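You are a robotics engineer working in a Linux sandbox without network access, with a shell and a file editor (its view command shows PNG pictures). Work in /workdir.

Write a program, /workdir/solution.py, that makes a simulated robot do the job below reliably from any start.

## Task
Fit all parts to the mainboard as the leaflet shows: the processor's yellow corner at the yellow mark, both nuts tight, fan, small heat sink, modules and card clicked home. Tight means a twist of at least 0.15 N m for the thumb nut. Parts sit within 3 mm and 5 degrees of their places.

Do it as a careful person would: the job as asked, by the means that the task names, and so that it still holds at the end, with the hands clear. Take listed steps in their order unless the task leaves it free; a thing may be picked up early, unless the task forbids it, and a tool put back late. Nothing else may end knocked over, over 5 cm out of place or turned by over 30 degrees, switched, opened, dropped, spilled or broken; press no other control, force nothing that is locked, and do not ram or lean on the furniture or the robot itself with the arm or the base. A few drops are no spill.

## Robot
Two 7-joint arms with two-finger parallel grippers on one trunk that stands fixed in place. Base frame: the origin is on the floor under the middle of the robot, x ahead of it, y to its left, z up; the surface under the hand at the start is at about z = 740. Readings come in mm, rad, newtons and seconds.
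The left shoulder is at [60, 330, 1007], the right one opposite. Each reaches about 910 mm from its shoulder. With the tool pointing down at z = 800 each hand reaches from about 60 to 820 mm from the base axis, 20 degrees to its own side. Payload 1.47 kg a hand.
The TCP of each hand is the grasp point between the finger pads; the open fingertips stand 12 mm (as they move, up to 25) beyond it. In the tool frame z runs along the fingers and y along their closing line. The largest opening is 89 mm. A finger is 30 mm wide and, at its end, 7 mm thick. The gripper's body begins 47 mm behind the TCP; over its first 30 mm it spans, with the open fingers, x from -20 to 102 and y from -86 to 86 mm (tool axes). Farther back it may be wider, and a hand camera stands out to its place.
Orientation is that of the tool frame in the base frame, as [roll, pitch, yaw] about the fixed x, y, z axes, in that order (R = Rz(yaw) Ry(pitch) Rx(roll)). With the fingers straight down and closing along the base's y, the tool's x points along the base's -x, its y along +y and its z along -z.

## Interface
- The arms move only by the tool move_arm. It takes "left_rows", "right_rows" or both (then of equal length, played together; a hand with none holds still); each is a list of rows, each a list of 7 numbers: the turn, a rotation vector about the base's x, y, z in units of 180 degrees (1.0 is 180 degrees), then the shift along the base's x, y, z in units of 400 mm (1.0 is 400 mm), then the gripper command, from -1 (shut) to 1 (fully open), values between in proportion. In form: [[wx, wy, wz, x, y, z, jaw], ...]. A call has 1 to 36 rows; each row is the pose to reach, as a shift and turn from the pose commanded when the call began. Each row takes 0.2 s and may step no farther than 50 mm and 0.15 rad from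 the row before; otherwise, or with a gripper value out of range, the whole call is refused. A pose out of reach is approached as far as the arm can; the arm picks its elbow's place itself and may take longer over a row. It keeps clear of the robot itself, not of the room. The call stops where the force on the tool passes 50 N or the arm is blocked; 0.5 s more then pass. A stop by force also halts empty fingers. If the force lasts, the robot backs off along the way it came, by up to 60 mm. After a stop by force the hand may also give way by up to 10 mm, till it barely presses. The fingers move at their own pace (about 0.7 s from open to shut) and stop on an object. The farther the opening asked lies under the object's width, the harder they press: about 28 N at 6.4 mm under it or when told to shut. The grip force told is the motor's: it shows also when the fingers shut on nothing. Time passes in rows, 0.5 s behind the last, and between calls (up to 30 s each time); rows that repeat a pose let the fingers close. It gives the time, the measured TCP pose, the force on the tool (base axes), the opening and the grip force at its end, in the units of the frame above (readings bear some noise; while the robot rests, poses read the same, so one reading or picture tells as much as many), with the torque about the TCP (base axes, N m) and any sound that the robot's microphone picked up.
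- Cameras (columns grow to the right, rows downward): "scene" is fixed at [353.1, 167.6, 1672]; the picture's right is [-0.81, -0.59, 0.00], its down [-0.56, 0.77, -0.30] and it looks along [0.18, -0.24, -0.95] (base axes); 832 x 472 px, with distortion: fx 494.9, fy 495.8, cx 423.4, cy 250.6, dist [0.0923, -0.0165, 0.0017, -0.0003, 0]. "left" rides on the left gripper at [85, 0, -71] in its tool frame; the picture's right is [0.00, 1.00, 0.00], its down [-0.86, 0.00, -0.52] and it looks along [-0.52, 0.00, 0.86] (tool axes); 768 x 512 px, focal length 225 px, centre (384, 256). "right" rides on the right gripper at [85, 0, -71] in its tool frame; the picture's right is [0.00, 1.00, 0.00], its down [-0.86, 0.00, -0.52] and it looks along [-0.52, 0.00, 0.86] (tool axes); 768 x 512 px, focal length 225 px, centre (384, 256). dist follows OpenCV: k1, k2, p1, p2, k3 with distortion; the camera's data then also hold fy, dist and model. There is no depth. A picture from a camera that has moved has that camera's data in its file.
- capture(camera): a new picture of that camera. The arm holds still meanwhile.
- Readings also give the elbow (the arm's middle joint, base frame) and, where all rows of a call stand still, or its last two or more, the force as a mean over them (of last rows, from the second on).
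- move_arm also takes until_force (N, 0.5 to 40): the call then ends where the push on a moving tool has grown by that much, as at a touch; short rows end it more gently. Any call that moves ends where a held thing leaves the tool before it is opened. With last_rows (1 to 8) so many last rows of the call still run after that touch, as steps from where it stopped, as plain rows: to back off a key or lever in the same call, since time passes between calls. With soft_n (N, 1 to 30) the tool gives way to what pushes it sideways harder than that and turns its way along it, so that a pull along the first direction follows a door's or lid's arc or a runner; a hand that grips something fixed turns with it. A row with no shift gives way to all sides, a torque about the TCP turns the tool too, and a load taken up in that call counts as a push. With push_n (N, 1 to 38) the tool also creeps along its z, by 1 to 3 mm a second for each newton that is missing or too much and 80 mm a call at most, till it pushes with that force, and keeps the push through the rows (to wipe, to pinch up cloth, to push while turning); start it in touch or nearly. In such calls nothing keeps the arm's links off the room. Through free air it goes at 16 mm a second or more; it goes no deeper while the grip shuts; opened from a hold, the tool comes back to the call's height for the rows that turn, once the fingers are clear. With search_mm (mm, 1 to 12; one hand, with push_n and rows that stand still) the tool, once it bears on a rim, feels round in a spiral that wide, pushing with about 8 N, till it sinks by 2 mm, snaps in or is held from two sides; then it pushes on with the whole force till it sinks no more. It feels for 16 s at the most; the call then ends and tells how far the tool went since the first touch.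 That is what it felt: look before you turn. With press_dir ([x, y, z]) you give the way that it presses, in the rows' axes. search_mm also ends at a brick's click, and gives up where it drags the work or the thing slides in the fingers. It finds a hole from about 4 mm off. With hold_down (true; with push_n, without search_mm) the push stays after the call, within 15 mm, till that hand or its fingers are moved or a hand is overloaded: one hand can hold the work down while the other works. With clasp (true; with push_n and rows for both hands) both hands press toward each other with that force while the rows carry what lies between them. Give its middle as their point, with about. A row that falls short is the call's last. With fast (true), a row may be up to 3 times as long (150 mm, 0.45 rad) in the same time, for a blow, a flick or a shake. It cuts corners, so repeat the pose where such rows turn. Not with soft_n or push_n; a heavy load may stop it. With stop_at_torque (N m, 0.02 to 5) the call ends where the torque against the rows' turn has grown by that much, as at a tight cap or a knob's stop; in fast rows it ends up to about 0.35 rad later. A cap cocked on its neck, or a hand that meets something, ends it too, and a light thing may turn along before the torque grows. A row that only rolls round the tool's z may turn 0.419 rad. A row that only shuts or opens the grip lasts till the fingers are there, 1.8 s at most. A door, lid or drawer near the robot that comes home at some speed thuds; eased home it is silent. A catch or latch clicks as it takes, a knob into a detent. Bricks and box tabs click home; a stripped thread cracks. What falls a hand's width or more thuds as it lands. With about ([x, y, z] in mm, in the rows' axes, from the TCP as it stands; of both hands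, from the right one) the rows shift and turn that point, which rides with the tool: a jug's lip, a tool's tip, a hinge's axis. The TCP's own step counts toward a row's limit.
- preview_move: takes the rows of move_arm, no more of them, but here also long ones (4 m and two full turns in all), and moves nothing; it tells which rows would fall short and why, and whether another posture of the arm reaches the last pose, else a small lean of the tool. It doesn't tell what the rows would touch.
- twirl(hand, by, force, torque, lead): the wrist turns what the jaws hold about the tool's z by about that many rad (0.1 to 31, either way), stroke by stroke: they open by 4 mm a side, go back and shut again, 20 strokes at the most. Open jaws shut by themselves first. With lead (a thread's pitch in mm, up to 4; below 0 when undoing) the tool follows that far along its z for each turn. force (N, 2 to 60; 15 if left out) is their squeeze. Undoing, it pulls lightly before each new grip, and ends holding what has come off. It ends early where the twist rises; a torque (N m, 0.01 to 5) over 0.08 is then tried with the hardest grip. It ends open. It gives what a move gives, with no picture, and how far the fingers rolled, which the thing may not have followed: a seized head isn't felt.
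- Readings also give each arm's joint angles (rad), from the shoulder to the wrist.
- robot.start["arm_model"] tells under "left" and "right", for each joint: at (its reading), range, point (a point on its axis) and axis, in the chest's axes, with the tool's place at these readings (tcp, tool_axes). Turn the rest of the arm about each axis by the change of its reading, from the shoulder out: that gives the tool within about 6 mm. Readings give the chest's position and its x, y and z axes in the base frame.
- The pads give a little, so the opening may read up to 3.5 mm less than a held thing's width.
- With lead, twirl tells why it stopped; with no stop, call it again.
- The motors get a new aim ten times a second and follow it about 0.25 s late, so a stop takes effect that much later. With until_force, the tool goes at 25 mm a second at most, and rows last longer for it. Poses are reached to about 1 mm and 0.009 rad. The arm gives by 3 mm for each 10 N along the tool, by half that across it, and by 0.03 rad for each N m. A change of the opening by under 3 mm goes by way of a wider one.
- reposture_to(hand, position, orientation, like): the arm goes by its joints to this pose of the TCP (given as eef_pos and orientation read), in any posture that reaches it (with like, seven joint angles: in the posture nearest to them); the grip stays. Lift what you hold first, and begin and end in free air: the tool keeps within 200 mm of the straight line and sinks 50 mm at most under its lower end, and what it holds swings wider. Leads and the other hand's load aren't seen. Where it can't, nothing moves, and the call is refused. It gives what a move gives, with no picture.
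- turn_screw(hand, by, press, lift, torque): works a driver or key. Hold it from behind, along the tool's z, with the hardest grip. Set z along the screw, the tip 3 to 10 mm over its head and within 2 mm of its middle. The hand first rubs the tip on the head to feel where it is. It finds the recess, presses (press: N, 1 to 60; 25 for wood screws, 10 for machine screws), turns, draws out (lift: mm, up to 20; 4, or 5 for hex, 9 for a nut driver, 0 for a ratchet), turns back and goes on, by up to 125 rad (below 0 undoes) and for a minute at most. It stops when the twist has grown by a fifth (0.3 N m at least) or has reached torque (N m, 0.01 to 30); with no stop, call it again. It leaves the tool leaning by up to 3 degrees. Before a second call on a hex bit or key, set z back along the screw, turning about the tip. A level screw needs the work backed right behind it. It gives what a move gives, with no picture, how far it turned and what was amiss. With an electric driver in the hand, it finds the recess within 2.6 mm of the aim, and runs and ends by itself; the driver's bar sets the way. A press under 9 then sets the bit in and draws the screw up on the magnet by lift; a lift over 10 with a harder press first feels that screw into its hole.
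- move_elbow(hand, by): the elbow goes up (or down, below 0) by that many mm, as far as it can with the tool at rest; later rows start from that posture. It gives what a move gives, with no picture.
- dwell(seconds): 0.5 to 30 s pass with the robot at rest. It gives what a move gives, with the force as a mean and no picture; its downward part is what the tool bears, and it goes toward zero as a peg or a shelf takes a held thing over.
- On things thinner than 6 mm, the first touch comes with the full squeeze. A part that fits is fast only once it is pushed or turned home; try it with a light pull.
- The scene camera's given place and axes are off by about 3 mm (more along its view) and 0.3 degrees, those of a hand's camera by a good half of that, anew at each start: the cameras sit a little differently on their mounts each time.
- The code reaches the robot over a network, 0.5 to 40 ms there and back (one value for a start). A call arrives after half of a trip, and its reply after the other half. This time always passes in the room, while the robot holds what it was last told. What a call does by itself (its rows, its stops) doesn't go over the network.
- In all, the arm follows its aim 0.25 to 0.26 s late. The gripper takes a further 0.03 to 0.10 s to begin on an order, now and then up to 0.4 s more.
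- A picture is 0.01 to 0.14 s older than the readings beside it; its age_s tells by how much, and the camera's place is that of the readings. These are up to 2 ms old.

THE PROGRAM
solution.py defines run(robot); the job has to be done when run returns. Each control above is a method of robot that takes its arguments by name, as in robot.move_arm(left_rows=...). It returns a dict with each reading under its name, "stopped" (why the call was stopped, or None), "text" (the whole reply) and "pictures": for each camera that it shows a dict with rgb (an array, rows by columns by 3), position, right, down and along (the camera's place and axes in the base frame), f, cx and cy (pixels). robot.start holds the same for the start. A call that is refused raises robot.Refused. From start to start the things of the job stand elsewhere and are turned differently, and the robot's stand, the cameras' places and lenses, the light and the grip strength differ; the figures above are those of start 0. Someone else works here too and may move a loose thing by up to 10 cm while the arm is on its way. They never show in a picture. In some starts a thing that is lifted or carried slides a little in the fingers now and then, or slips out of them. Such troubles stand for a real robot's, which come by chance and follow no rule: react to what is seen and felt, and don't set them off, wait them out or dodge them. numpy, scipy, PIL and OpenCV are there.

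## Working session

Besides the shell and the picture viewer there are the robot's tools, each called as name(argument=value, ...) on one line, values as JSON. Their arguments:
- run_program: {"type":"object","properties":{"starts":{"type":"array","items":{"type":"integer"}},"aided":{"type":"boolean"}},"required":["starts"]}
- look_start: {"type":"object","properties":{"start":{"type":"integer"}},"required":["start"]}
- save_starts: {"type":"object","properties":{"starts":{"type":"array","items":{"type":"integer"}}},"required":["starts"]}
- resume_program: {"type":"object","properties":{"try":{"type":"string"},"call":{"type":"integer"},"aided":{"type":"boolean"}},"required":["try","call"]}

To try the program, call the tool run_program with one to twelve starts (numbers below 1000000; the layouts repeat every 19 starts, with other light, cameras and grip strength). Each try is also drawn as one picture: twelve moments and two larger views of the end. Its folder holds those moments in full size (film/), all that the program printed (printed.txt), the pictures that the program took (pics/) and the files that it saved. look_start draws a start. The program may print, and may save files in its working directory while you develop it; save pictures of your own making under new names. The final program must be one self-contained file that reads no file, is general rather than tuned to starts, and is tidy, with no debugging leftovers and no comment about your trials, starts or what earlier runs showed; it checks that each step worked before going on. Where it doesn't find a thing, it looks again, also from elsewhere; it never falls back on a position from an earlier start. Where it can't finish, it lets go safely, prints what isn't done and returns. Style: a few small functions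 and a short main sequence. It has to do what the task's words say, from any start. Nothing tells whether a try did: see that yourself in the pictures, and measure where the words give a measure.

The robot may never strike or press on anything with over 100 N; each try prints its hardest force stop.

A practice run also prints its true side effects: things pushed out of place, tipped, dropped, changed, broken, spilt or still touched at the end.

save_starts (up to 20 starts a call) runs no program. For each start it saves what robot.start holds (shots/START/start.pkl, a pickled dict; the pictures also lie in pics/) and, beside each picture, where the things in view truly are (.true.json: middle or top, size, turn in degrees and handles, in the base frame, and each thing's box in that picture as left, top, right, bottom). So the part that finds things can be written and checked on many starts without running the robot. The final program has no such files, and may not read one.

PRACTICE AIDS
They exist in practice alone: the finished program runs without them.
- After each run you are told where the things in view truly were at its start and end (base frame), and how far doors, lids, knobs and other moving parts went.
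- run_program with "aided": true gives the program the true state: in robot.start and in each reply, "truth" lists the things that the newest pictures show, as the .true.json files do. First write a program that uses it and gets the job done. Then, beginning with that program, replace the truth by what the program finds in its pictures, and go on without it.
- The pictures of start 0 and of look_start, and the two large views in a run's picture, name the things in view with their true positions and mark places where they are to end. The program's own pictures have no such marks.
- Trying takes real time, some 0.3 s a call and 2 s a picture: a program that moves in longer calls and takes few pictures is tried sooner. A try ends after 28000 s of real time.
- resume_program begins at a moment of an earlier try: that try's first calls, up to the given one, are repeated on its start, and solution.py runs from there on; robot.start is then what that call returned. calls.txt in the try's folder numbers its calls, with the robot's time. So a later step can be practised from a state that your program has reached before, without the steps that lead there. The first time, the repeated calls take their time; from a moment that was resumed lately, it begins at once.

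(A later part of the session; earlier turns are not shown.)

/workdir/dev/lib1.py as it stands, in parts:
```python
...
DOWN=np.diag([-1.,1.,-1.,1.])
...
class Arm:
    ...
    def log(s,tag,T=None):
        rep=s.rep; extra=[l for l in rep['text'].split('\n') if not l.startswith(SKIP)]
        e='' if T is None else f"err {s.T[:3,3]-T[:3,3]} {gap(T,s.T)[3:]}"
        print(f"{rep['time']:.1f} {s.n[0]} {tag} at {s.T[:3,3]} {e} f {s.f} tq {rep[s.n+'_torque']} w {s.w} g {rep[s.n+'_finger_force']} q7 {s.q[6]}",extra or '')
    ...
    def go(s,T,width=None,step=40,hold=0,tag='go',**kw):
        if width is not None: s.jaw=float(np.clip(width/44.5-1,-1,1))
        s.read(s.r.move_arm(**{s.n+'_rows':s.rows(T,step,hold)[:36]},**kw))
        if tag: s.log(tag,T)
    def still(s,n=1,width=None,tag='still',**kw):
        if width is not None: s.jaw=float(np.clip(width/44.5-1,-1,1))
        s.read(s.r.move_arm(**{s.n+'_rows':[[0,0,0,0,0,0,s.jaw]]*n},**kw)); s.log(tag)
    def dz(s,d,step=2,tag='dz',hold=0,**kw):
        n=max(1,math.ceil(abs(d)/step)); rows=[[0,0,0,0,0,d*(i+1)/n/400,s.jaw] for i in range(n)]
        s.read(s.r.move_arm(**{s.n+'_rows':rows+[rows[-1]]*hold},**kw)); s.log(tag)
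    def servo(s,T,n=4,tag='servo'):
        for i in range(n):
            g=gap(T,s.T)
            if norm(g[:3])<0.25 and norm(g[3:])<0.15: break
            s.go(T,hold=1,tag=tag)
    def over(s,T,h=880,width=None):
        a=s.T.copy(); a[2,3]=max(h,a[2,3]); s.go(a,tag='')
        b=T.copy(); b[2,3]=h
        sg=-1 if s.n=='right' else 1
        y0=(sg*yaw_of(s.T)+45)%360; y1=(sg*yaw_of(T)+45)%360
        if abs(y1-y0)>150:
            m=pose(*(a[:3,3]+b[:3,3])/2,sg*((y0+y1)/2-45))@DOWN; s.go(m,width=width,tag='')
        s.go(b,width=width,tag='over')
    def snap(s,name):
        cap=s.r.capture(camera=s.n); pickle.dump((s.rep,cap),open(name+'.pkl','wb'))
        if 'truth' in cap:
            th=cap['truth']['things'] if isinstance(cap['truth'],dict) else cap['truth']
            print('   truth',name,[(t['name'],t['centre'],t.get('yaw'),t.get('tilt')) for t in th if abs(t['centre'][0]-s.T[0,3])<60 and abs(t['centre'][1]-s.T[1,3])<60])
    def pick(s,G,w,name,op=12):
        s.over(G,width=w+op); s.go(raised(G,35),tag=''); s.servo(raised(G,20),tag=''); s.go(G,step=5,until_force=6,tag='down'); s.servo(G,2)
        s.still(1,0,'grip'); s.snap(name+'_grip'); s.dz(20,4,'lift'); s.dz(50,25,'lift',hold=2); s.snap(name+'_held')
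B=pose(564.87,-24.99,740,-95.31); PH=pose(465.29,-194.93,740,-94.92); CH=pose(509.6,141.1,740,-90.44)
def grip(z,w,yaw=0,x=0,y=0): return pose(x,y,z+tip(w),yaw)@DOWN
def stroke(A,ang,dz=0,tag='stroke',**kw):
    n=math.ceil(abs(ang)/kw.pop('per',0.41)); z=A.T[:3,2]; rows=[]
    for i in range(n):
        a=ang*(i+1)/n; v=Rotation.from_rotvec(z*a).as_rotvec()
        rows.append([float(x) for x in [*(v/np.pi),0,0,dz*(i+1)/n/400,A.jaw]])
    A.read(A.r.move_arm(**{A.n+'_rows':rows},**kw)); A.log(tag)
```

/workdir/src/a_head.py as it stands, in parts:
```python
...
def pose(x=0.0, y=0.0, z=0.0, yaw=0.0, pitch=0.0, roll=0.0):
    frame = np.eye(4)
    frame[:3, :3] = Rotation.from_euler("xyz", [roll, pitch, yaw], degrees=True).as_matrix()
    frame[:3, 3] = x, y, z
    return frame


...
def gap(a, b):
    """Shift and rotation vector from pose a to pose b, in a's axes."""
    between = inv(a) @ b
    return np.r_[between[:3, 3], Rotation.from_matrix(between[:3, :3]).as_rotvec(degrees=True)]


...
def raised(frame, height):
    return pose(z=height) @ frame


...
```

```bash
cd /workdir; ls runs/005_start2 runs/005_start2/pics | head -60; cat runs/005_start2/printed.txt | cut -c1-260 | head -70; tail -30 runs/005_start2/calls.txt | cut -c1-200
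```

```text
runs/005_start2:
calls.txt
film
film.png
n0.pkl
n1.pkl
n2.pkl
n3.pkl
n4.pkl
n5.pkl
n6.pkl
n7.pkl
n8.pkl
pics
printed.txt
solution.py

runs/005_start2/pics:
142_right.json
142_right.png
149_right.json
149_right.png
156_right.json
156_right.png
163_right.json
163_right.png
170_right.json
170_right.png
177_right.json
177_right.png
184_right.json
184_right.png
191_right.json
191_right.png
198_right.json
198_right.png
205_right.json
205_right.png
134.7 r still at [577.7 -76.8 823.5]  f [0.5 0.  0.1] tq [0.01, -0.01, 0.02] w 32.2 g 0.0 q7 0.347 
136.8 r back at [578.  -77.3 824.5]  f [-0.5  0.  -0.5] tq [0.0, 0.01, -0.01] w 32.2 g 0.1 q7 -2.314 
137.7 r grip at [577.8 -77.1 824.6]  f [-0.5  0.5  0.8] tq [0.02, 0.04, 0.0] w 20.5 g 27.7 q7 -2.314 
141.5 r stroke at [577.8 -76.7 823.7]  f [-0.2  0.  -0.1] tq [0.03, -0.02, -0.02] w 20.5 g 27.8 q7 2.443 
142.6 r still at [577.9 -76.7 823.7]  f [-1.7  1.7 -0.2] tq [0.02, 0.0, 0.01] w 20.5 g 28.3 q7 2.442 
   truth n0 [('mainboard', [565.0, -25.0, 762.0], -95.0, 0), ('processor', [583.0, -27.0, 763.0], -95.0, 0), ('large heat sink', [583.0, -27.0, 782.0], -95.0, 0), ('thumb nut', [578.0, -77.0, 793.0], -33.0, 0)]
144.3 r still at [578.7 -76.5 823.9]  f [ 0.3  0.1 -0.2] tq [-0.01, 0.0, -0.02] w 32.1 g 0.1 q7 2.442 
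147.6 r back at [577.8 -77.5 823.8]  f [-0.3 -0.1 -1.3] tq [0.06, 0.0, -0.01] w 32.1 g 0.1 q7 -2.321 
148.5 r grip at [578.  -77.3 824. ]  f [0.6 0.4 0.2] tq [0.02, -0.02, -0.03] w 20.8 g 27.7 q7 -2.321 
152.3 r stroke at [577.8 -76.6 823.2]  f [ 0.7  1.8 -1.6] tq [-0.03, -0.03, -0.01] w 20.8 g 27.8 q7 2.452 
153.4 r still at [577.8 -76.6 823.2]  f [ 0.8  1.  -2.8] tq [0.0, 0.0, -0.03] w 20.8 g 27.8 q7 2.452 
   truth n1 [('mainboard', [565.0, -25.0, 762.0], -95.0, 0), ('processor', [583.0, -27.0, 763.0], -95.0, 0), ('large heat sink', [583.0, -27.0, 782.0], -95.0, 0), ('thumb nut', [578.0, -77.0, 793.0], 28.0, 0)]
155.1 r still at [577.9 -76.6 824. ]  f [-0.6 -0.2 -1. ] tq [-0.03, 0.03, 0.0] w 31.8 g 0.1 q7 2.452 
158.2 r back at [577.9 -76.6 823.6]  f [-1.  -0.2  0.1] tq [0.0, -0.01, 0.01] w 31.8 g 0.1 q7 -2.327 
159.3 r grip at [577.7 -77.  824.2]  f [-1.2 -1.6  1.9] tq [-0.06, 0.04, 0.01] w 21.1 g 27.9 q7 -2.318 
162.4 r stroke at [577.6 -76.9 823.5]  f [-1.4  0.  -0.1] tq [0.01, 0.04, 0.02] w 21.0 g 28.2 q7 2.45 
163.5 r still at [577.6 -77.  823.5]  f [-1.1 -0.8 -0.1] tq [0.04, -0.01, -0.03] w 21.0 g 28.3 q7 2.449 
   truth n2 [('mainboard', [565.0, -25.0, 762.0], -95.0, 0), ('processor', [583.0, -27.0, 763.0], -95.0, 0), ('large heat sink', [583.0, -27.0, 782.0], -95.0, 0), ('thumb nut', [578.0, -77.0, 792.0], 90.0, 0)]
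164.5 r still at [577.9 -77.2 823.9]  f [ 0.6  0.1 -0.2] tq [-0.01, -0.01, 0.02] w 32.1 g 0.1 q7 2.447 
167.7 r back at [578.  -76.5 824.9]  f [-0.5  0.6 -0.1] tq [0.02, 0.03, -0.01] w 32.1 g 0.1 q7 -2.316 
168.6 r grip at [577.4 -77.  824.4]  f [ 0.2 -0.5  0.4] tq [-0.03, 0.03, -0.03] w 21.2 g 28.0 q7 -2.314 
171.7 r stroke at [577.6 -76.9 823.8]  f [-0.6 -0.9  0.5] tq [0.01, 0.03, -0.02] w 21.2 g 27.7 q7 2.45 
172.8 r still at [577.6 -76.9 823.8]  f [0.  0.2 0.3] tq [0.01, 0.03, -0.03] w 21.2 g 27.6 q7 2.447 
   truth n3 [('mainboard', [565.0, -25.0, 762.0], -95.0, 0), ('processor', [583.0, -27.0, 763.0], -95.0, 0), ('large heat sink', [583.0, -27.0, 782.0], -95.0, 0), ('thumb nut', [578.0, -77.0, 791.0], 151.0, 0)]
173.8 r still at [577.6 -76.8 823.9]  f [-0.4  0.7 -0.5] tq [-0.03, 0.0, -0.01] w 32.0 g 0.0 q7 2.447 
176.9 r back at [577.1 -77.1 823.6]  f [ 0.1 -0.2  0.2] tq [-0.01, 0.02, 0.0] w 32.0 g 0.0 q7 -2.321 
177.8 r grip at [577.7 -77.4 823.7]  f [1.6 0.4 0.9] tq [0.04, 0.0, 0.01] w 21.1 g 27.5 q7 -2.323 
181.6 r stroke at [577.7 -76.8 823.1]  f [ 1.7 -0.7 -2. ] tq [0.05, 0.06, 0.0] w 21.1 g 27.7 q7 2.452 
182.8 r still at [577.7 -76.9 823.2]  f [ 0.4  0.2 -3.2] tq [0.08, 0.06, 0.0] w 21.1 g 27.7 q7 2.45 
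   truth n4 [('mainboard', [565.0, -26.0, 762.0], -95.0, 0), ('processor', [583.0, -27.0, 763.0], -95.0, 0), ('large heat sink', [583.0, -28.0, 782.0], -95.0, 0), ('thumb nut', [578.0, -77.0, 791.0], -149.0, 0)]
184.4 r still at [577.6 -76.9 824. ]  f [-0.4 -0.5 -0.1] tq [0.02, -0.01, -0.03] w 32.1 g 0.1 q7 2.452 
187.5 r back at [577.1 -76.1 824.4]  f [0.2 0.8 0.3] tq [-0.01, 0.01, 0.03] w 32.1 g 0.0 q7 -2.311 
188.4 r grip at [577.2 -77.2 824.2]  f [-1.5 -1.4  0.4] tq [-0.04, 0.02, -0.01] w 21.1 g 28.2 q7 -2.311 
191.6 r stroke at [577.3 -77.3 823.5]  f [-2.2 -2.5 -0.1] tq [0.02, -0.03, 0.02] w 21.1 g 27.7 q7 2.461 
192.7 r still at [577.4 -77.3 823.5]  f [-2.9 -2.1  0.3] tq [0.05, 0.08, -0.03] w 21.1 g 27.4 q7 2.459 
   truth n5 [('mainboard', [565.0, -26.0, 762.0], -95.0, 0), ('processor', [583.0, -27.0, 763.0], -95.0, 0), ('large heat sink', [583.0, -28.0, 782.0], -95.0, 0), ('thumb nut', [578.0, -77.0, 790.0], -90.0, 0)]
193.6 r still at [578.  -76.4 824.5]  f [0.5 1.  1.1] tq [-0.01, -0.04, -0.01] w 32.1 g 0.1 q7 2.45 
196.7 r back at [577.9 -76.6 824.5]  f [-0.7 -0.5 -0.9] tq [0.03, -0.02, 0.0] w 32.1 g 0.0 q7 -2.314 
197.6 r grip at [577.6 -77.2 824.4]  f [-2.   0.9  0.8] tq [0.03, -0.01, 0.04] w 20.8 g 28.3 q7 -2.313 
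200.7 r stroke at [577.6 -77.1 823.8]  f [-2.   1.4  0.9] tq [0.03, 0.05, 0.04] w 20.8 g 27.3 q7 2.459 
201.8 r still at [577.6 -77.1 823.8]  f [-3.4  0.6 -1.1] tq [0.08, 0.06, 0.01] w 20.8 g 27.7 q7 2.459 
   truth n6 [('mainboard', [565.0, -26.0, 762.0], -95.0, 0), ('processor', [583.0, -27.0, 763.0], -95.0, 0), ('large heat sink', [583.0, -28.0, 783.0], -95.0, 0), ('thumb nut', [578.0, -77.0, 789.0], -29.0, 0)]
202.7 r still at [578.4 -77.6 823.9]  f [-0.5 -0.3  0.5] tq [0.01, -0.03, 0.02] w 32.1 g 0.1 q7 2.457 
205.8 r back at [578.6 -77.2 823.1]  f [0.5 0.1 0.5] tq [0.0, 0.02, 0.02] w 32.1 g 0.0 q7 -2.306 
206.9 r grip at [578.4 -77.3 823.2]  f [-1.2 -1.   0.6] tq [-0.03, -0.02, -0.04] w 21.3 g 28.3 q7 -2.306 
210.1 r stroke at [578.2 -76.5 822.8]  f [0.1 1.1 0.3] tq [0.02, 0.0, 0.0] w 21.3 g 27.5 q7 2.456 
211.9 r still at [578.3 -76.6 822.9]  f [ 0.   0.4 -1.7] tq [0.08, 0.04, -0.03] w 21.3 g 27.8 q7 2.456 
   truth n7 [('mainboard', [565.0, -26.0, 762.0], -95.0, 0), ('processor', [583.0, -27.0, 763.0], -95.0, 0), ('large heat sink', [583.0, -28.0, 783.0], -95.0, 2), ('thumb nut', [578.0, -77.0, 789.0], 31.0, 0)]
213.6 r still at [578.1 -76.8 823.4]  f [ 0.8 -0.6 -0.3] tq [-0.01, -0.03, 0.0] w 32.0 g 0.0 q7 2.457 
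216.7 r back at [577.6 -77.4 824.3]  f [0.2 0.  0.1] tq [0.0, 0.0, -0.05] w 32.0 g 0.1 q7 -2.304 
217.6 r grip at [577.6 -77.3 824.1]  f [ 0.5 -0.2  0.2] tq [0.01, 0.0, 0.01] w 21.3 g 28.0 q7 -2.3 
220.7 r stroke at [577.6 -77.  823.6]  f [-2.6  0.9 -0.3] tq [-0.1, -0.03, 0.02] w 21.3 g 27.7 q7 2.447 
221.8 r still at [577.6 -76.9 823.5]  f [-2.5  0.5 -0.2] tq [-0.06, 0.02, -0.03] w 21.3 g 27.9 q7 2.447 
   truth n8 [('mainboard', [565.0, -26.0, 762.0], -95.0, 0), ('processor', [583.0, -27.0, 763.0], -95.0, 0), ('large heat sink', [583.0, -29.0, 783.0], -95.0, 3), ('thumb nut', [578.0, -77.0, 788.0], 92.0, 0)]
222.8 r still at [578.2 -77.  824. ]  f [-0.1 -0.1 -0.5] tq [0.02, 0.01, 0.0] w 31.9 g 0.1 q7 2.449 
225.9 r back at [578.2 -77.  824.5]  f [-1.1 -0.3 -0.3] tq [0.0, -0.01, 0.0] w 31.9 g 0.0 q7 -2.314 
226.6 r still at [578.2 -77.2 824.5]  f [0.5 0.  0.3] tq [-0.01, 0.03, 0.01] w 31.9 g 0.0 q7 -2.314 
227.7 r dz at [577.3 -76.2 873.6]  f [ 0.5 -0.1 -0.2] tq [-0.03, -0.01, 0.05] w 31.9 g 0.0 q7 -2.314 
231.3 l over at [499.8 199.5 878.8] err [-0.2 -0.5 -1.2] [ 0.02  0.11 -0.33] f [0.2 0.5 1.2] tq [-0.01, -0.03, -0.03] w 88.8 g 0.1 q7 -1.347 
232.2 l go at [500.  200.3 851.2] err [0.  0.3 1.2] [-0.21 -0.12  0.3 ] f [0.  0.9 0.3] tq [0.02, 0.0, 0.01] w 88.8 g 0.1 q7 -1.403 
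(0, 0, 10) 2 err [-0.2  0.7  1.2] [-0.09 -0.06  0.41] dq [  3 -26  -4  -7 -26  27  17]
(0, 0, -10) 2 err [0.6 0.3 2.1] [-0.09 -0.11  0.3 ] dq [ -8  25   9   3  23 -23 -15]
(0, 0, 10) 2 err [0.2 0.9 2.3] [-0.09 -0.11  0.3 ] dq [  3 -27  -5  -5 -26  24  15]
(0, 0, -10) 2 err [-0.1  1.7  1.6] [-0.21 -0.12  0.3 ] dq [ -9  23   9  10  22 -26 -15]
(0, 0, 10) 2 err [-0.3  1.4  1.7] [-0.09 -0.11  0.3 ] dq [  6 -26  -4  -6 -24  25  17]
(0, 0, -10) 2 err [-0.1  1.4  1.9] [-0.09 -0.11  0.3 ] dq [ 59  37 -61   5  47 -23 -33]
(0, 0, -1) 1 err [-0.1  1.2  1.6] [-0.09 -0.11  0.3 ] dq [-2  3  2  1  2 -4 -2]
(0, 0, -1) 1 err [0.  0.6 1.1] [-0.09 -0.11  0.3 ] dq [-2  4  2  0  3 -3 -2]
(0, 0, -1) 1 err [-0.2  0.8  0.8] [-0.21 -0.12  0.3 ] dq [-1  3  1  2  4 -4 -1]
(0, 0, -1) 1 err [-0.1  0.7  2. ] [-0.09 -0.11  0.3 ] dq [0 0 0 0 0 0 0]
186 237.6 s move_arm
187 238.3 s move_arm
188 239.0 s move_arm
189 239.7 s move_arm
190 240.4 s move_arm
191 241.1 s move_arm
192 241.8 s move_arm
193 242.9 s move_arm
194 244.1 s move_arm
195 245.2 s move_arm
196 246.3 s move_arm
197 247.0 s move_arm
198 247.7 s move_arm
199 248.4 s move_arm
200 249.1 s move_arm
201 249.8 s move_arm
202 250.5 s move_arm
203 251.2 s move_arm
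204 251.9 s move_arm
205 252.6 s move_arm
206 253.3 s move_arm
207 254.0 s move_arm
208 254.7 s move_arm
209 255.4 s move_arm
210 258.0 s move_arm
211 260.5 s move_arm
212 263.0 s move_arm
213 264.5 s move_arm
214 266.0 s move_arm
215 267.5 s move_arm
```

View /workdir/start0/pics/000_scene.png

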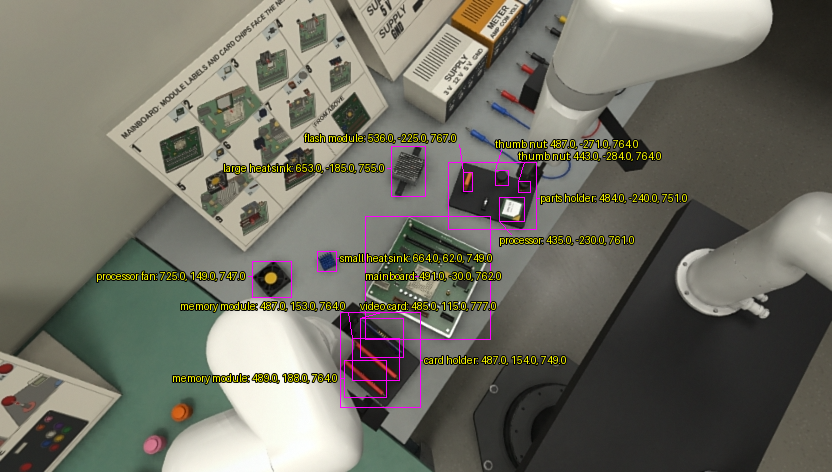

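```bash
cd /workdir; grep -n "nut" -A12 runs/004_start2/solution.py | tail -50; tail -22 runs/004_start2/printed.txt | cut -c1-250; sed -n 100,125p runs/004_start2/calls.txt
```

```text
141:    # nut
142-    P=PH@pose(30,-6,8); g=grip(22,22,-90)
143:    R.pick(P@g,22,'nut',12)
144-    S=B@pose(50,18,35)
145:    R.over(S@g); R.go(raised(S@g,35)); R.servo(raised(S@g,15)); R.snap('nut_over')
146:    R.dz(-22,1,'touch',until_force=4); R.log('rel',S@g); R.snap('nut_touch')
147-    for k in range(3):
148-        R.read(robot.twirl(hand='right',by=12,lead=1.0,torque=0.25)); R.log('twirl',S@g)
149:    R.dz(40,20,hold=2); R.snap('nut_left')
117.9 r down at [ 455.5 -224.8  794.3] err [-1.24 -0.5  -0.62] [0.09 0.29 0.12] f [ 0.6  0.4 -0.4] tq [0.02, 0.0, -0.03] w 34.1 g 0.1 q7 0.239 
118.8 r servo at [ 457.3 -223.   795.1] err [0.56 1.3  0.18] [0.03 0.29 0.12] f [0.8 0.8 0.1] tq [-0.01, -0.03, -0.03] w 34.1 g 0.0 q7 0.241 
119.7 r servo at [ 456.3 -225.2  795. ] err [-0.44 -0.9   0.08] [ 0.03 -0.23 -0.34] f [-0.3 -0.3  0.2] tq [-0.02, -0.03, 0.03] w 34.1 g 0.1 q7 0.227 
121.0 r grip at [ 456.3 -225.1  795.2]  f [ 0.  -0.4  0.6] tq [0.01, -0.04, 0.03] w 21.6 g 27.7 q7 0.229 
   truth nut_grip [('clock cell', [476.0, -170.0, 758.0], -95.0, 0), ('thumb nut', [411.0, -220.0, 764.0], -95.0, 0), ('thumb nut', [457.0, -225.0, 765.0], -95.0, 2), ('parts holder', [465.0, -195.0, 751.0], -95.0, 0)]
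122.5 r lift at [ 457.5 -226.4  814. ]  f [ 0.4  0.3 -1.4] tq [0.01, -0.02, 0.02] w 21.6 g 28.0 q7 0.271 
123.8 r lift at [ 456.9 -225.   865.8]  f [ 0.4 -0.2  0.1] tq [-0.01, 0.01, 0.0] w 21.6 g 27.9 q7 0.37 
   truth nut_held [('clock cell', [476.0, -170.0, 758.0], -95.0, 0), ('thumb nut', [411.0, -221.0, 764.0], -95.0, 0), ('thumb nut', [458.0, -225.0, 835.0], -95.0, 2), ('parts holder', [466.0, -195.0, 751.0], -95.0, 0)]
126.1 r over at [577.2 -75.3 878.4] err [-0.97  1.14 -1.6 ] [-0.09  0.06 -0.15] f [ 0.5 -0.3  0.4] tq [0.02, 0.04, -0.01] w 21.6 g 28.0 q7 0.398 
126.9 r go at [578.1 -78.4 855.8] err [-0.07 -1.96 -1.12] [-0.09 -0.    0.08] f [0.4 0.3 1.3] tq [0.0, 0.02, -0.03] w 21.6 g 27.8 q7 0.374 
127.8 r servo at [578.2 -75.1 836.7] err [ 0.03  1.34 -0.22] [-0.09 -0.    0.08] f [ 0.8  0.3 -0.4] tq [0.01, -0.01, 0.03] w 21.6 g 27.8 q7 0.368 
128.7 r servo at [578.9 -76.  837.8] err [0.73 0.44 0.88] [-0.09 -0.    0.08] f [ 0.4 -0.4 -0.3] tq [0.01, -0.02, 0.01] w 21.6 g 27.3 q7 0.368 
129.6 r servo at [578.  -76.6 836.9] err [-0.17 -0.16 -0.02] [-0.09 -0.    0.08] f [0. 1. 0.] tq [0.05, 0.0, 0.0] w 21.6 g 28.1 q7 0.367 
   truth nut_over [('mainboard', [565.0, -25.0, 762.0], -95.0, 0), ('processor', [583.0, -27.0, 763.0], -95.0, 0), ('large heat sink', [583.0, -27.0, 782.0], -95.0, 0), ('thumb nut', [579.0, -76.0, 806.0], -96.0, 2)]
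133.0 r touch at [577.5 -76.8 824.5]  f [0.5 0.2 0.5] tq [-0.05, 0.03, 0.02] w 21.6 g 28.0 q7 0.361 ["stopped in row 14 (right hand): the force on the tool changed by as much as was asked; the commanded pose now lies on the row's line, as far along a
133.0 r rel at [577.5 -76.8 824.5] err [-0.67 -0.36  2.58] [-0.21 -0.    0.08] f [0.5 0.2 0.5] tq [-0.05, 0.03, 0.02] w 21.6 g 28.0 q7 0.361 ["stopped in row 14 (right hand): the force on the tool changed by as much as was asked; the commanded pose n
   truth nut_touch [('mainboard', [565.0, -25.0, 762.0], -95.0, 0), ('processor', [583.0, -27.0, 763.0], -95.0, 0), ('large heat sink', [583.0, -28.0, 782.0], -95.0, 0), ('thumb nut', [578.0, -77.0, 794.0], -96.0, 0)]
170.7 r twirl at [577.9 -77.  823.5] err [-0.27 -0.56  1.58] [  1.22  -0.22 147.67] f [ 0.8 -0.1  0. ] tq [0.02, 0.0, -0.01] w 32.4 g 0.0 q7 2.875 ['fingers rolled: 12.008', 'strokes: 5']
216.2 r twirl at [577.2 -77.8 820.8] err [-0.97 -1.36 -1.12] [  1.33   0.58 115.93] f [-0.4  0.  -0.1] tq [-0.02, 0.01, 0.01] w 32.4 g 0.1 q7 2.41 ['fingers rolled: 12.008', 'strokes: 5']
261.4 r twirl at [577.7 -77.6 819.6] err [-0.47 -1.16 -2.32] [ 1.02  0.99 83.38] f [ 0.4 -0.2  0.3] tq [0.0, 0.0, 0.02] w 32.4 g 0.1 q7 1.915 ['fingers rolled: 12.008', 'strokes: 5']
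262.7 r dz at [575.6 -77.5 857.1]  f [ -0.6   1.7 -14.4] tq [0.06, 0.25, -0.04] w 21.9 g 27.0 q7 1.927 
   truth nut_left [('mainboard', [564.0, -36.0, 786.0], -99.0, 16), ('processor', [582.0, -39.0, 787.0], -99.0, 16), ('large heat sink', [584.0, -34.0, 805.0], -99.0, 15), ('thumb nut', [576.0, -80.0, 826.0], -1.0, 16)]
100 114.6 s move_arm
101 115.5 s move_arm
102 116.4 s move_arm
103 117.9 s move_arm
104 118.8 s move_arm
105 119.7 s move_arm
106 121.0 s move_arm
107 121.0 s capture
108 122.5 s move_arm
109 123.8 s move_arm
110 123.8 s capture
111 124.6 s move_arm
112 126.1 s move_arm
113 126.9 s move_arm
114 127.8 s move_arm
115 128.7 s move_arm
116 129.6 s move_arm
117 129.7 s capture
118 133.0 s move_arm
119 133.0 s capture
120 170.7 s twirl
121 216.2 s twirl
122 261.4 s twirl
123 262.7 s move_arm
124 262.7 s capture
```

```bash
cd /workdir; cat > /tmp/e5.py <<'EOF'
def turns(R,n,tag):
    for k in range(n):
        R.still(1,32,tag='open'); a=(R.q[6]+2.3)/0.917
        if a>0.2: stroke(R,-a,tag='back')
        R.still(1,0,'grip')
        stroke(R,5.2,0,stop_at_torque=0.15)
        stop=R.rep['stopped']; R.still(3); R.snap(f'{tag}{k}')
        if stop:
            for j in range(4): stroke(R,0.06,0); R.still(3)
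            R.snap(f'{tag}{k}t')
            break
    R.still(1,32,tag='open'); a=(R.q[6]-0.35)/0.917; stroke(R,-a,tag='back'); R.dz(45,20)
def insert(A,G,name,hover,w):
    A.over(G); A.go(raised(G,hover+20),tag=''); A.servo(raised(G,hover),5); A.snap(name+'_over')
    A.dz(-hover-5,1.5,'touch',until_force=4); A.log('rel',G); A.snap(name+'_touch')
    for f in (10,20,30,38):
        A.still(4,push_n=f,tag=f'push{f}'); print('     keys',{k:v for k,v in A.rep.items() if k not in('text','pictures','truth') and not k.startswith(('left','right','chest','time'))}, 'rel',gap(G,A.T))
        if 'click' in A.rep['text']: break
    A.still(3); A.snap(name+'_home'); A.still(1,w+8,'open'); A.dz(50,15,hold=1); A.snap(name+'_left')
def run(robot):
    L=Arm(robot,'left'); R=Arm(robot,'right')
    turns(R,3,'a')
    P=PH@pose(30,-52,8); g=grip(22,22,-90)
    R.pick(P@g,22,'nut2',12)
    S=B@pose(-50,18,35)
    R.over(S@g); R.go(raised(S@g,35)); R.servo(raised(S@g,15))
    R.dz(-22,1,'touch',until_force=4); R.log('rel',S@g); R.snap('nut2_touch')
    turns(R,7,'b')
    G=B@pose(50,18,35)@g; R.over(G,width=34); R.go(raised(G,20)); R.go(G,step=5,until_force=5); R.servo(G,2)
    turns(R,6,'c')
    G=B@pose(-50,18,34)@g; R.over(G,width=34); R.go(raised(G,20)); R.go(G,step=5,until_force=5); R.servo(G,2)
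    turns(R,3,'d')
    R.over(pose(420,-260,900,-95)@DOWN,900)
    g=grip(3,50,180); L.pick(pose(717.26,125.12,740,-81.8)@g,50,'fan',14)
    insert(L,B@pose(0,18,51.8)@g,'fan',10,50)
    g=grip(6,26,0); L.pick(pose(637.16,175.48,740,162.83)@g,26,'small',14)
    insert(L,B@pose(-66,-15,17.5,-90)@g,'small',10,26)
    L.over(pose(420,260,900,95)@DOWN,900)
    g=grip(22,7,0); R.pick(PH@pose(0,54,8)@g,7,'flash',14)
    insert(R,B@pose(68,58,16.5)@g,'flash',13,7)
    g=grip(11.5,3,0); R.pick(PH@pose(-26,8,8)@g,3,'cell',12)
    insert(R,B@pose(-68,58,17)@g,'cell',13,3)
    R.over(pose(420,-260,900,-95)@DOWN,900)
    g=grip(46,2,180); L.pick(pose(509.47,106.12,748,-0.45,0,2)@pose(0,0,0)@g,2,'card',14)
    insert(L,B@pose(0,72,16.5)@g,'card',13,2)
    g=grip(16,6,180)
    for k,(x,y,slot) in enumerate([(509.67,141.21,-43),(509.89,176.01,-67)]):
        L.pick(pose(x,y,748,-0.45,0,2)@g,6,f'mem{k}',14)
        insert(L,B@pose(0,slot,16.5)@g,f'mem{k}',20,6)
    L.over(pose(420,260,900,95)@DOWN,900)
EOF
cat src/a_head.py dev/lib1.py /tmp/e5.py > solution.py
```

```text
(no output)
```

resume_program(try="004_start2", call=119, aided=true)

```text
start 2: the program ran to its end; ended at 616 s after 415 calls; force stops 0; side effects: none; picture: runs/006_start2/film.png
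truly, at the start (base frame, mm): mainboard middle [565.0, -25.0, 762.0], turned -95.0 degrees; processor middle [424.0, -167.0, 761.0], turned -95.0 degrees; large heat sink middle [636.0, -233.0, 755.0], turned -84.0 degrees; clock cell middle [476.0, -170.0, 758.0], turned -95.0 degrees; thumb nut middle [411.0, -220.0, 764.0], turned -95.0 degrees; thumb nut middle [457.0, -224.0, 764.0], turned -95.0 degrees; processor fan middle [717.0, 125.0, 747.0], turned -82.0 degrees; small heat sink middle [637.0, 175.0, 749.0], turned 163.0 degrees; flash module middle [519.0, -199.0, 767.0], turned -95.0 degrees; video card middle [509.0, 103.0, 777.0], turned 0.0 degrees; memory module middle [510.0, 176.0, 764.0], turned 0.0 degrees; memory module middle [510.0, 141.0, 764.0], turned 0.0 degrees; parts holder middle [465.0, -195.0, 751.0], turned -95.0 degrees; card holder middle [510.0, 141.0, 749.0], turned -90.0 degrees; large red button middle [508.0, 410.0, 755.0], turned -90.0 degrees; large green button middle [568.0, 410.0, 755.0], turned -90.0 degrees
truly, at the end (base frame, mm): mainboard middle [565.0, -25.0, 762.0], turned -95.0 degrees; large heat sink middle [584.0, -27.0, 782.0], turned -95.0 degrees; clock cell middle [630.0, 37.0, 766.0], turned -95.0 degrees; thumb nut middle [588.0, 23.0, 789.0], turned -63.0 degrees; thumb nut middle [578.0, -77.0, 789.0], turned 151.0 degrees; processor fan middle [584.0, -27.0, 799.0], turned -95.0 degrees; small heat sink middle [557.0, 42.0, 766.0], turned 175.0 degrees; flash module middle [617.0, -98.0, 775.0], turned -95.0 degrees; video card middle [635.0, -32.0, 786.0], turned -95.0 degrees; memory module middle [499.0, -19.0, 773.0], turned -95.0 degrees; memory module middle [523.0, -21.0, 777.0],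 turned -95.0 degrees; parts holder middle [464.0, -195.0, 751.0], turned -95.0 degrees; blue lead middle [468.0, -373.0, 742.0]; card holder middle [510.0, 141.0, 749.0], turned -90.0 degrees; large red button middle [508.0, 410.0, 755.0], turned -90.0 degrees; blue plug middle [591.0, -334.0, 746.0], turned -90.0 degrees
err [ 0.24 -0.21  0.37] [-0.03 -0.23 -0.2 ] f [-0.6  0.4  0.2] tq [0.01, 0.01, -0.03] w 6.4 g 27.2 q7 -1.316 
601.1 l servo at [498.4 -19.1 817.3] err [ 0.24 -0.31  0.17] [-0.32  0.23  0.26] f [ 1.2  0.  -0.1] tq [0.02, 0.01, 0.0] w 6.4 g 27.4 q7 -1.332 
   truth mem1_over [('memory module', [498.0, -19.0, 793.0], -96.0, 0), ('memory module', [523.0, -21.0, 777.0], -95.0, 0)]
603.5 l touch at [497.7 -19.3 807.6]  f [ 0.3  0.4 -0.6] tq [-0.01, -0.02, 0.02] w 6.4 g 27.3 q7 -1.335 ["stopped in row 9 (left hand): the force on the tool changed by as much as was asked; the commanded pose now lies on the row's line, as far along as the tool got"]
603.5 l rel at [497.7 -19.3 807.6] err [-0.46 -0.51 10.47] [-0.32  0.23  0.26] f [ 0.3  0.4 -0.6] tq [-0.01, -0.02, 0.02] w 6.4 g 27.3 q7 -1.335 ["stopped in row 9 (left hand): the force on the tool changed by as much as was asked; the commanded pose now lies on the row's line, as far along as the tool got"]
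   truth mem1_touch [('memory module', [498.0, -19.0, 783.0], -96.0, 0), ('memory module', [523.0, -21.0, 777.0], -95.0, 0)]
604.8 l push10 at [498.3 -19.4 803.2]  f [-0.6  2.7  7.3] tq [0.08, 0.03, 0.02] w 6.4 g 27.3 q7 -1.339 
     keys {'stopped': None} rel [ 0.59 -0.2  -6.07 -0.21  0.23  0.26]
606.1 l push20 at [499.  -19.6 797.6]  f [-2.2  4.  11.8] tq [0.14, 0.09, 0.05] w 6.4 g 27.8 q7 -1.337 ['heard: snap']
     keys {'stopped': None, 'heard': 'snap'} rel [ 0.73 -0.91 -0.47  0.02  0.11  0.03]
607.4 l push30 at [499.4 -19.7 797.2]  f [-10.1   8.9  29.4] tq [0.21, 0.34, 0.0] w 6.4 g 27.1 q7 -1.34 
     keys {'stopped': None} rel [ 0.79 -1.32 -0.07 -0.21  0.29 -0.03]
608.7 l push38 at [498.7 -21.4 789.6]  f [-9.5  5.9 30.4] tq [0.16, 0.28, 0.08] w 6.4 g 26.7 q7 -1.346 
     keys {'stopped': None} rel [ 2.55 -0.78  7.53 -0.09  0.52  0.09]
609.8 l still at [498.7 -21.4 789.6]  f [-10.4   6.8  29.7] tq [0.14, 0.32, 0.09] w 6.4 g 27.4 q7 -1.346 
   truth mem1_home [('memory module', [499.0, -19.0, 773.0], -95.0, 0), ('memory module', [523.0, -21.0, 777.0], -95.0, 0)]
611.6 l open at [498.6 -21.4 789.7]  f [ 0.4  0.2 -0.5] tq [0.01, 0.01, 0.01] w 14.1 g 0.0 q7 -1.34 
613.1 l dz at [496.3 -18.9 821.7]  f [ 0.1 -0.8  0.3] tq [0.01, 0.0, 0.0] w 14.1 g 0.1 q7 -1.3 
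   truth mem1_left [('memory module', [499.0, -19.0, 773.0], -95.0, 0), ('memory module', [523.0, -21.0, 777.0], -95.0, 0)]
616.1 l over at [417.  259.5 899.8] err [-3.  -0.5 -0.2] [-0.09 -0.    0.2 ] f [0.  0.  0.2] tq [0.01, 0.0, 0.0] w 14.1 g 0.1 q7 -0.946
```

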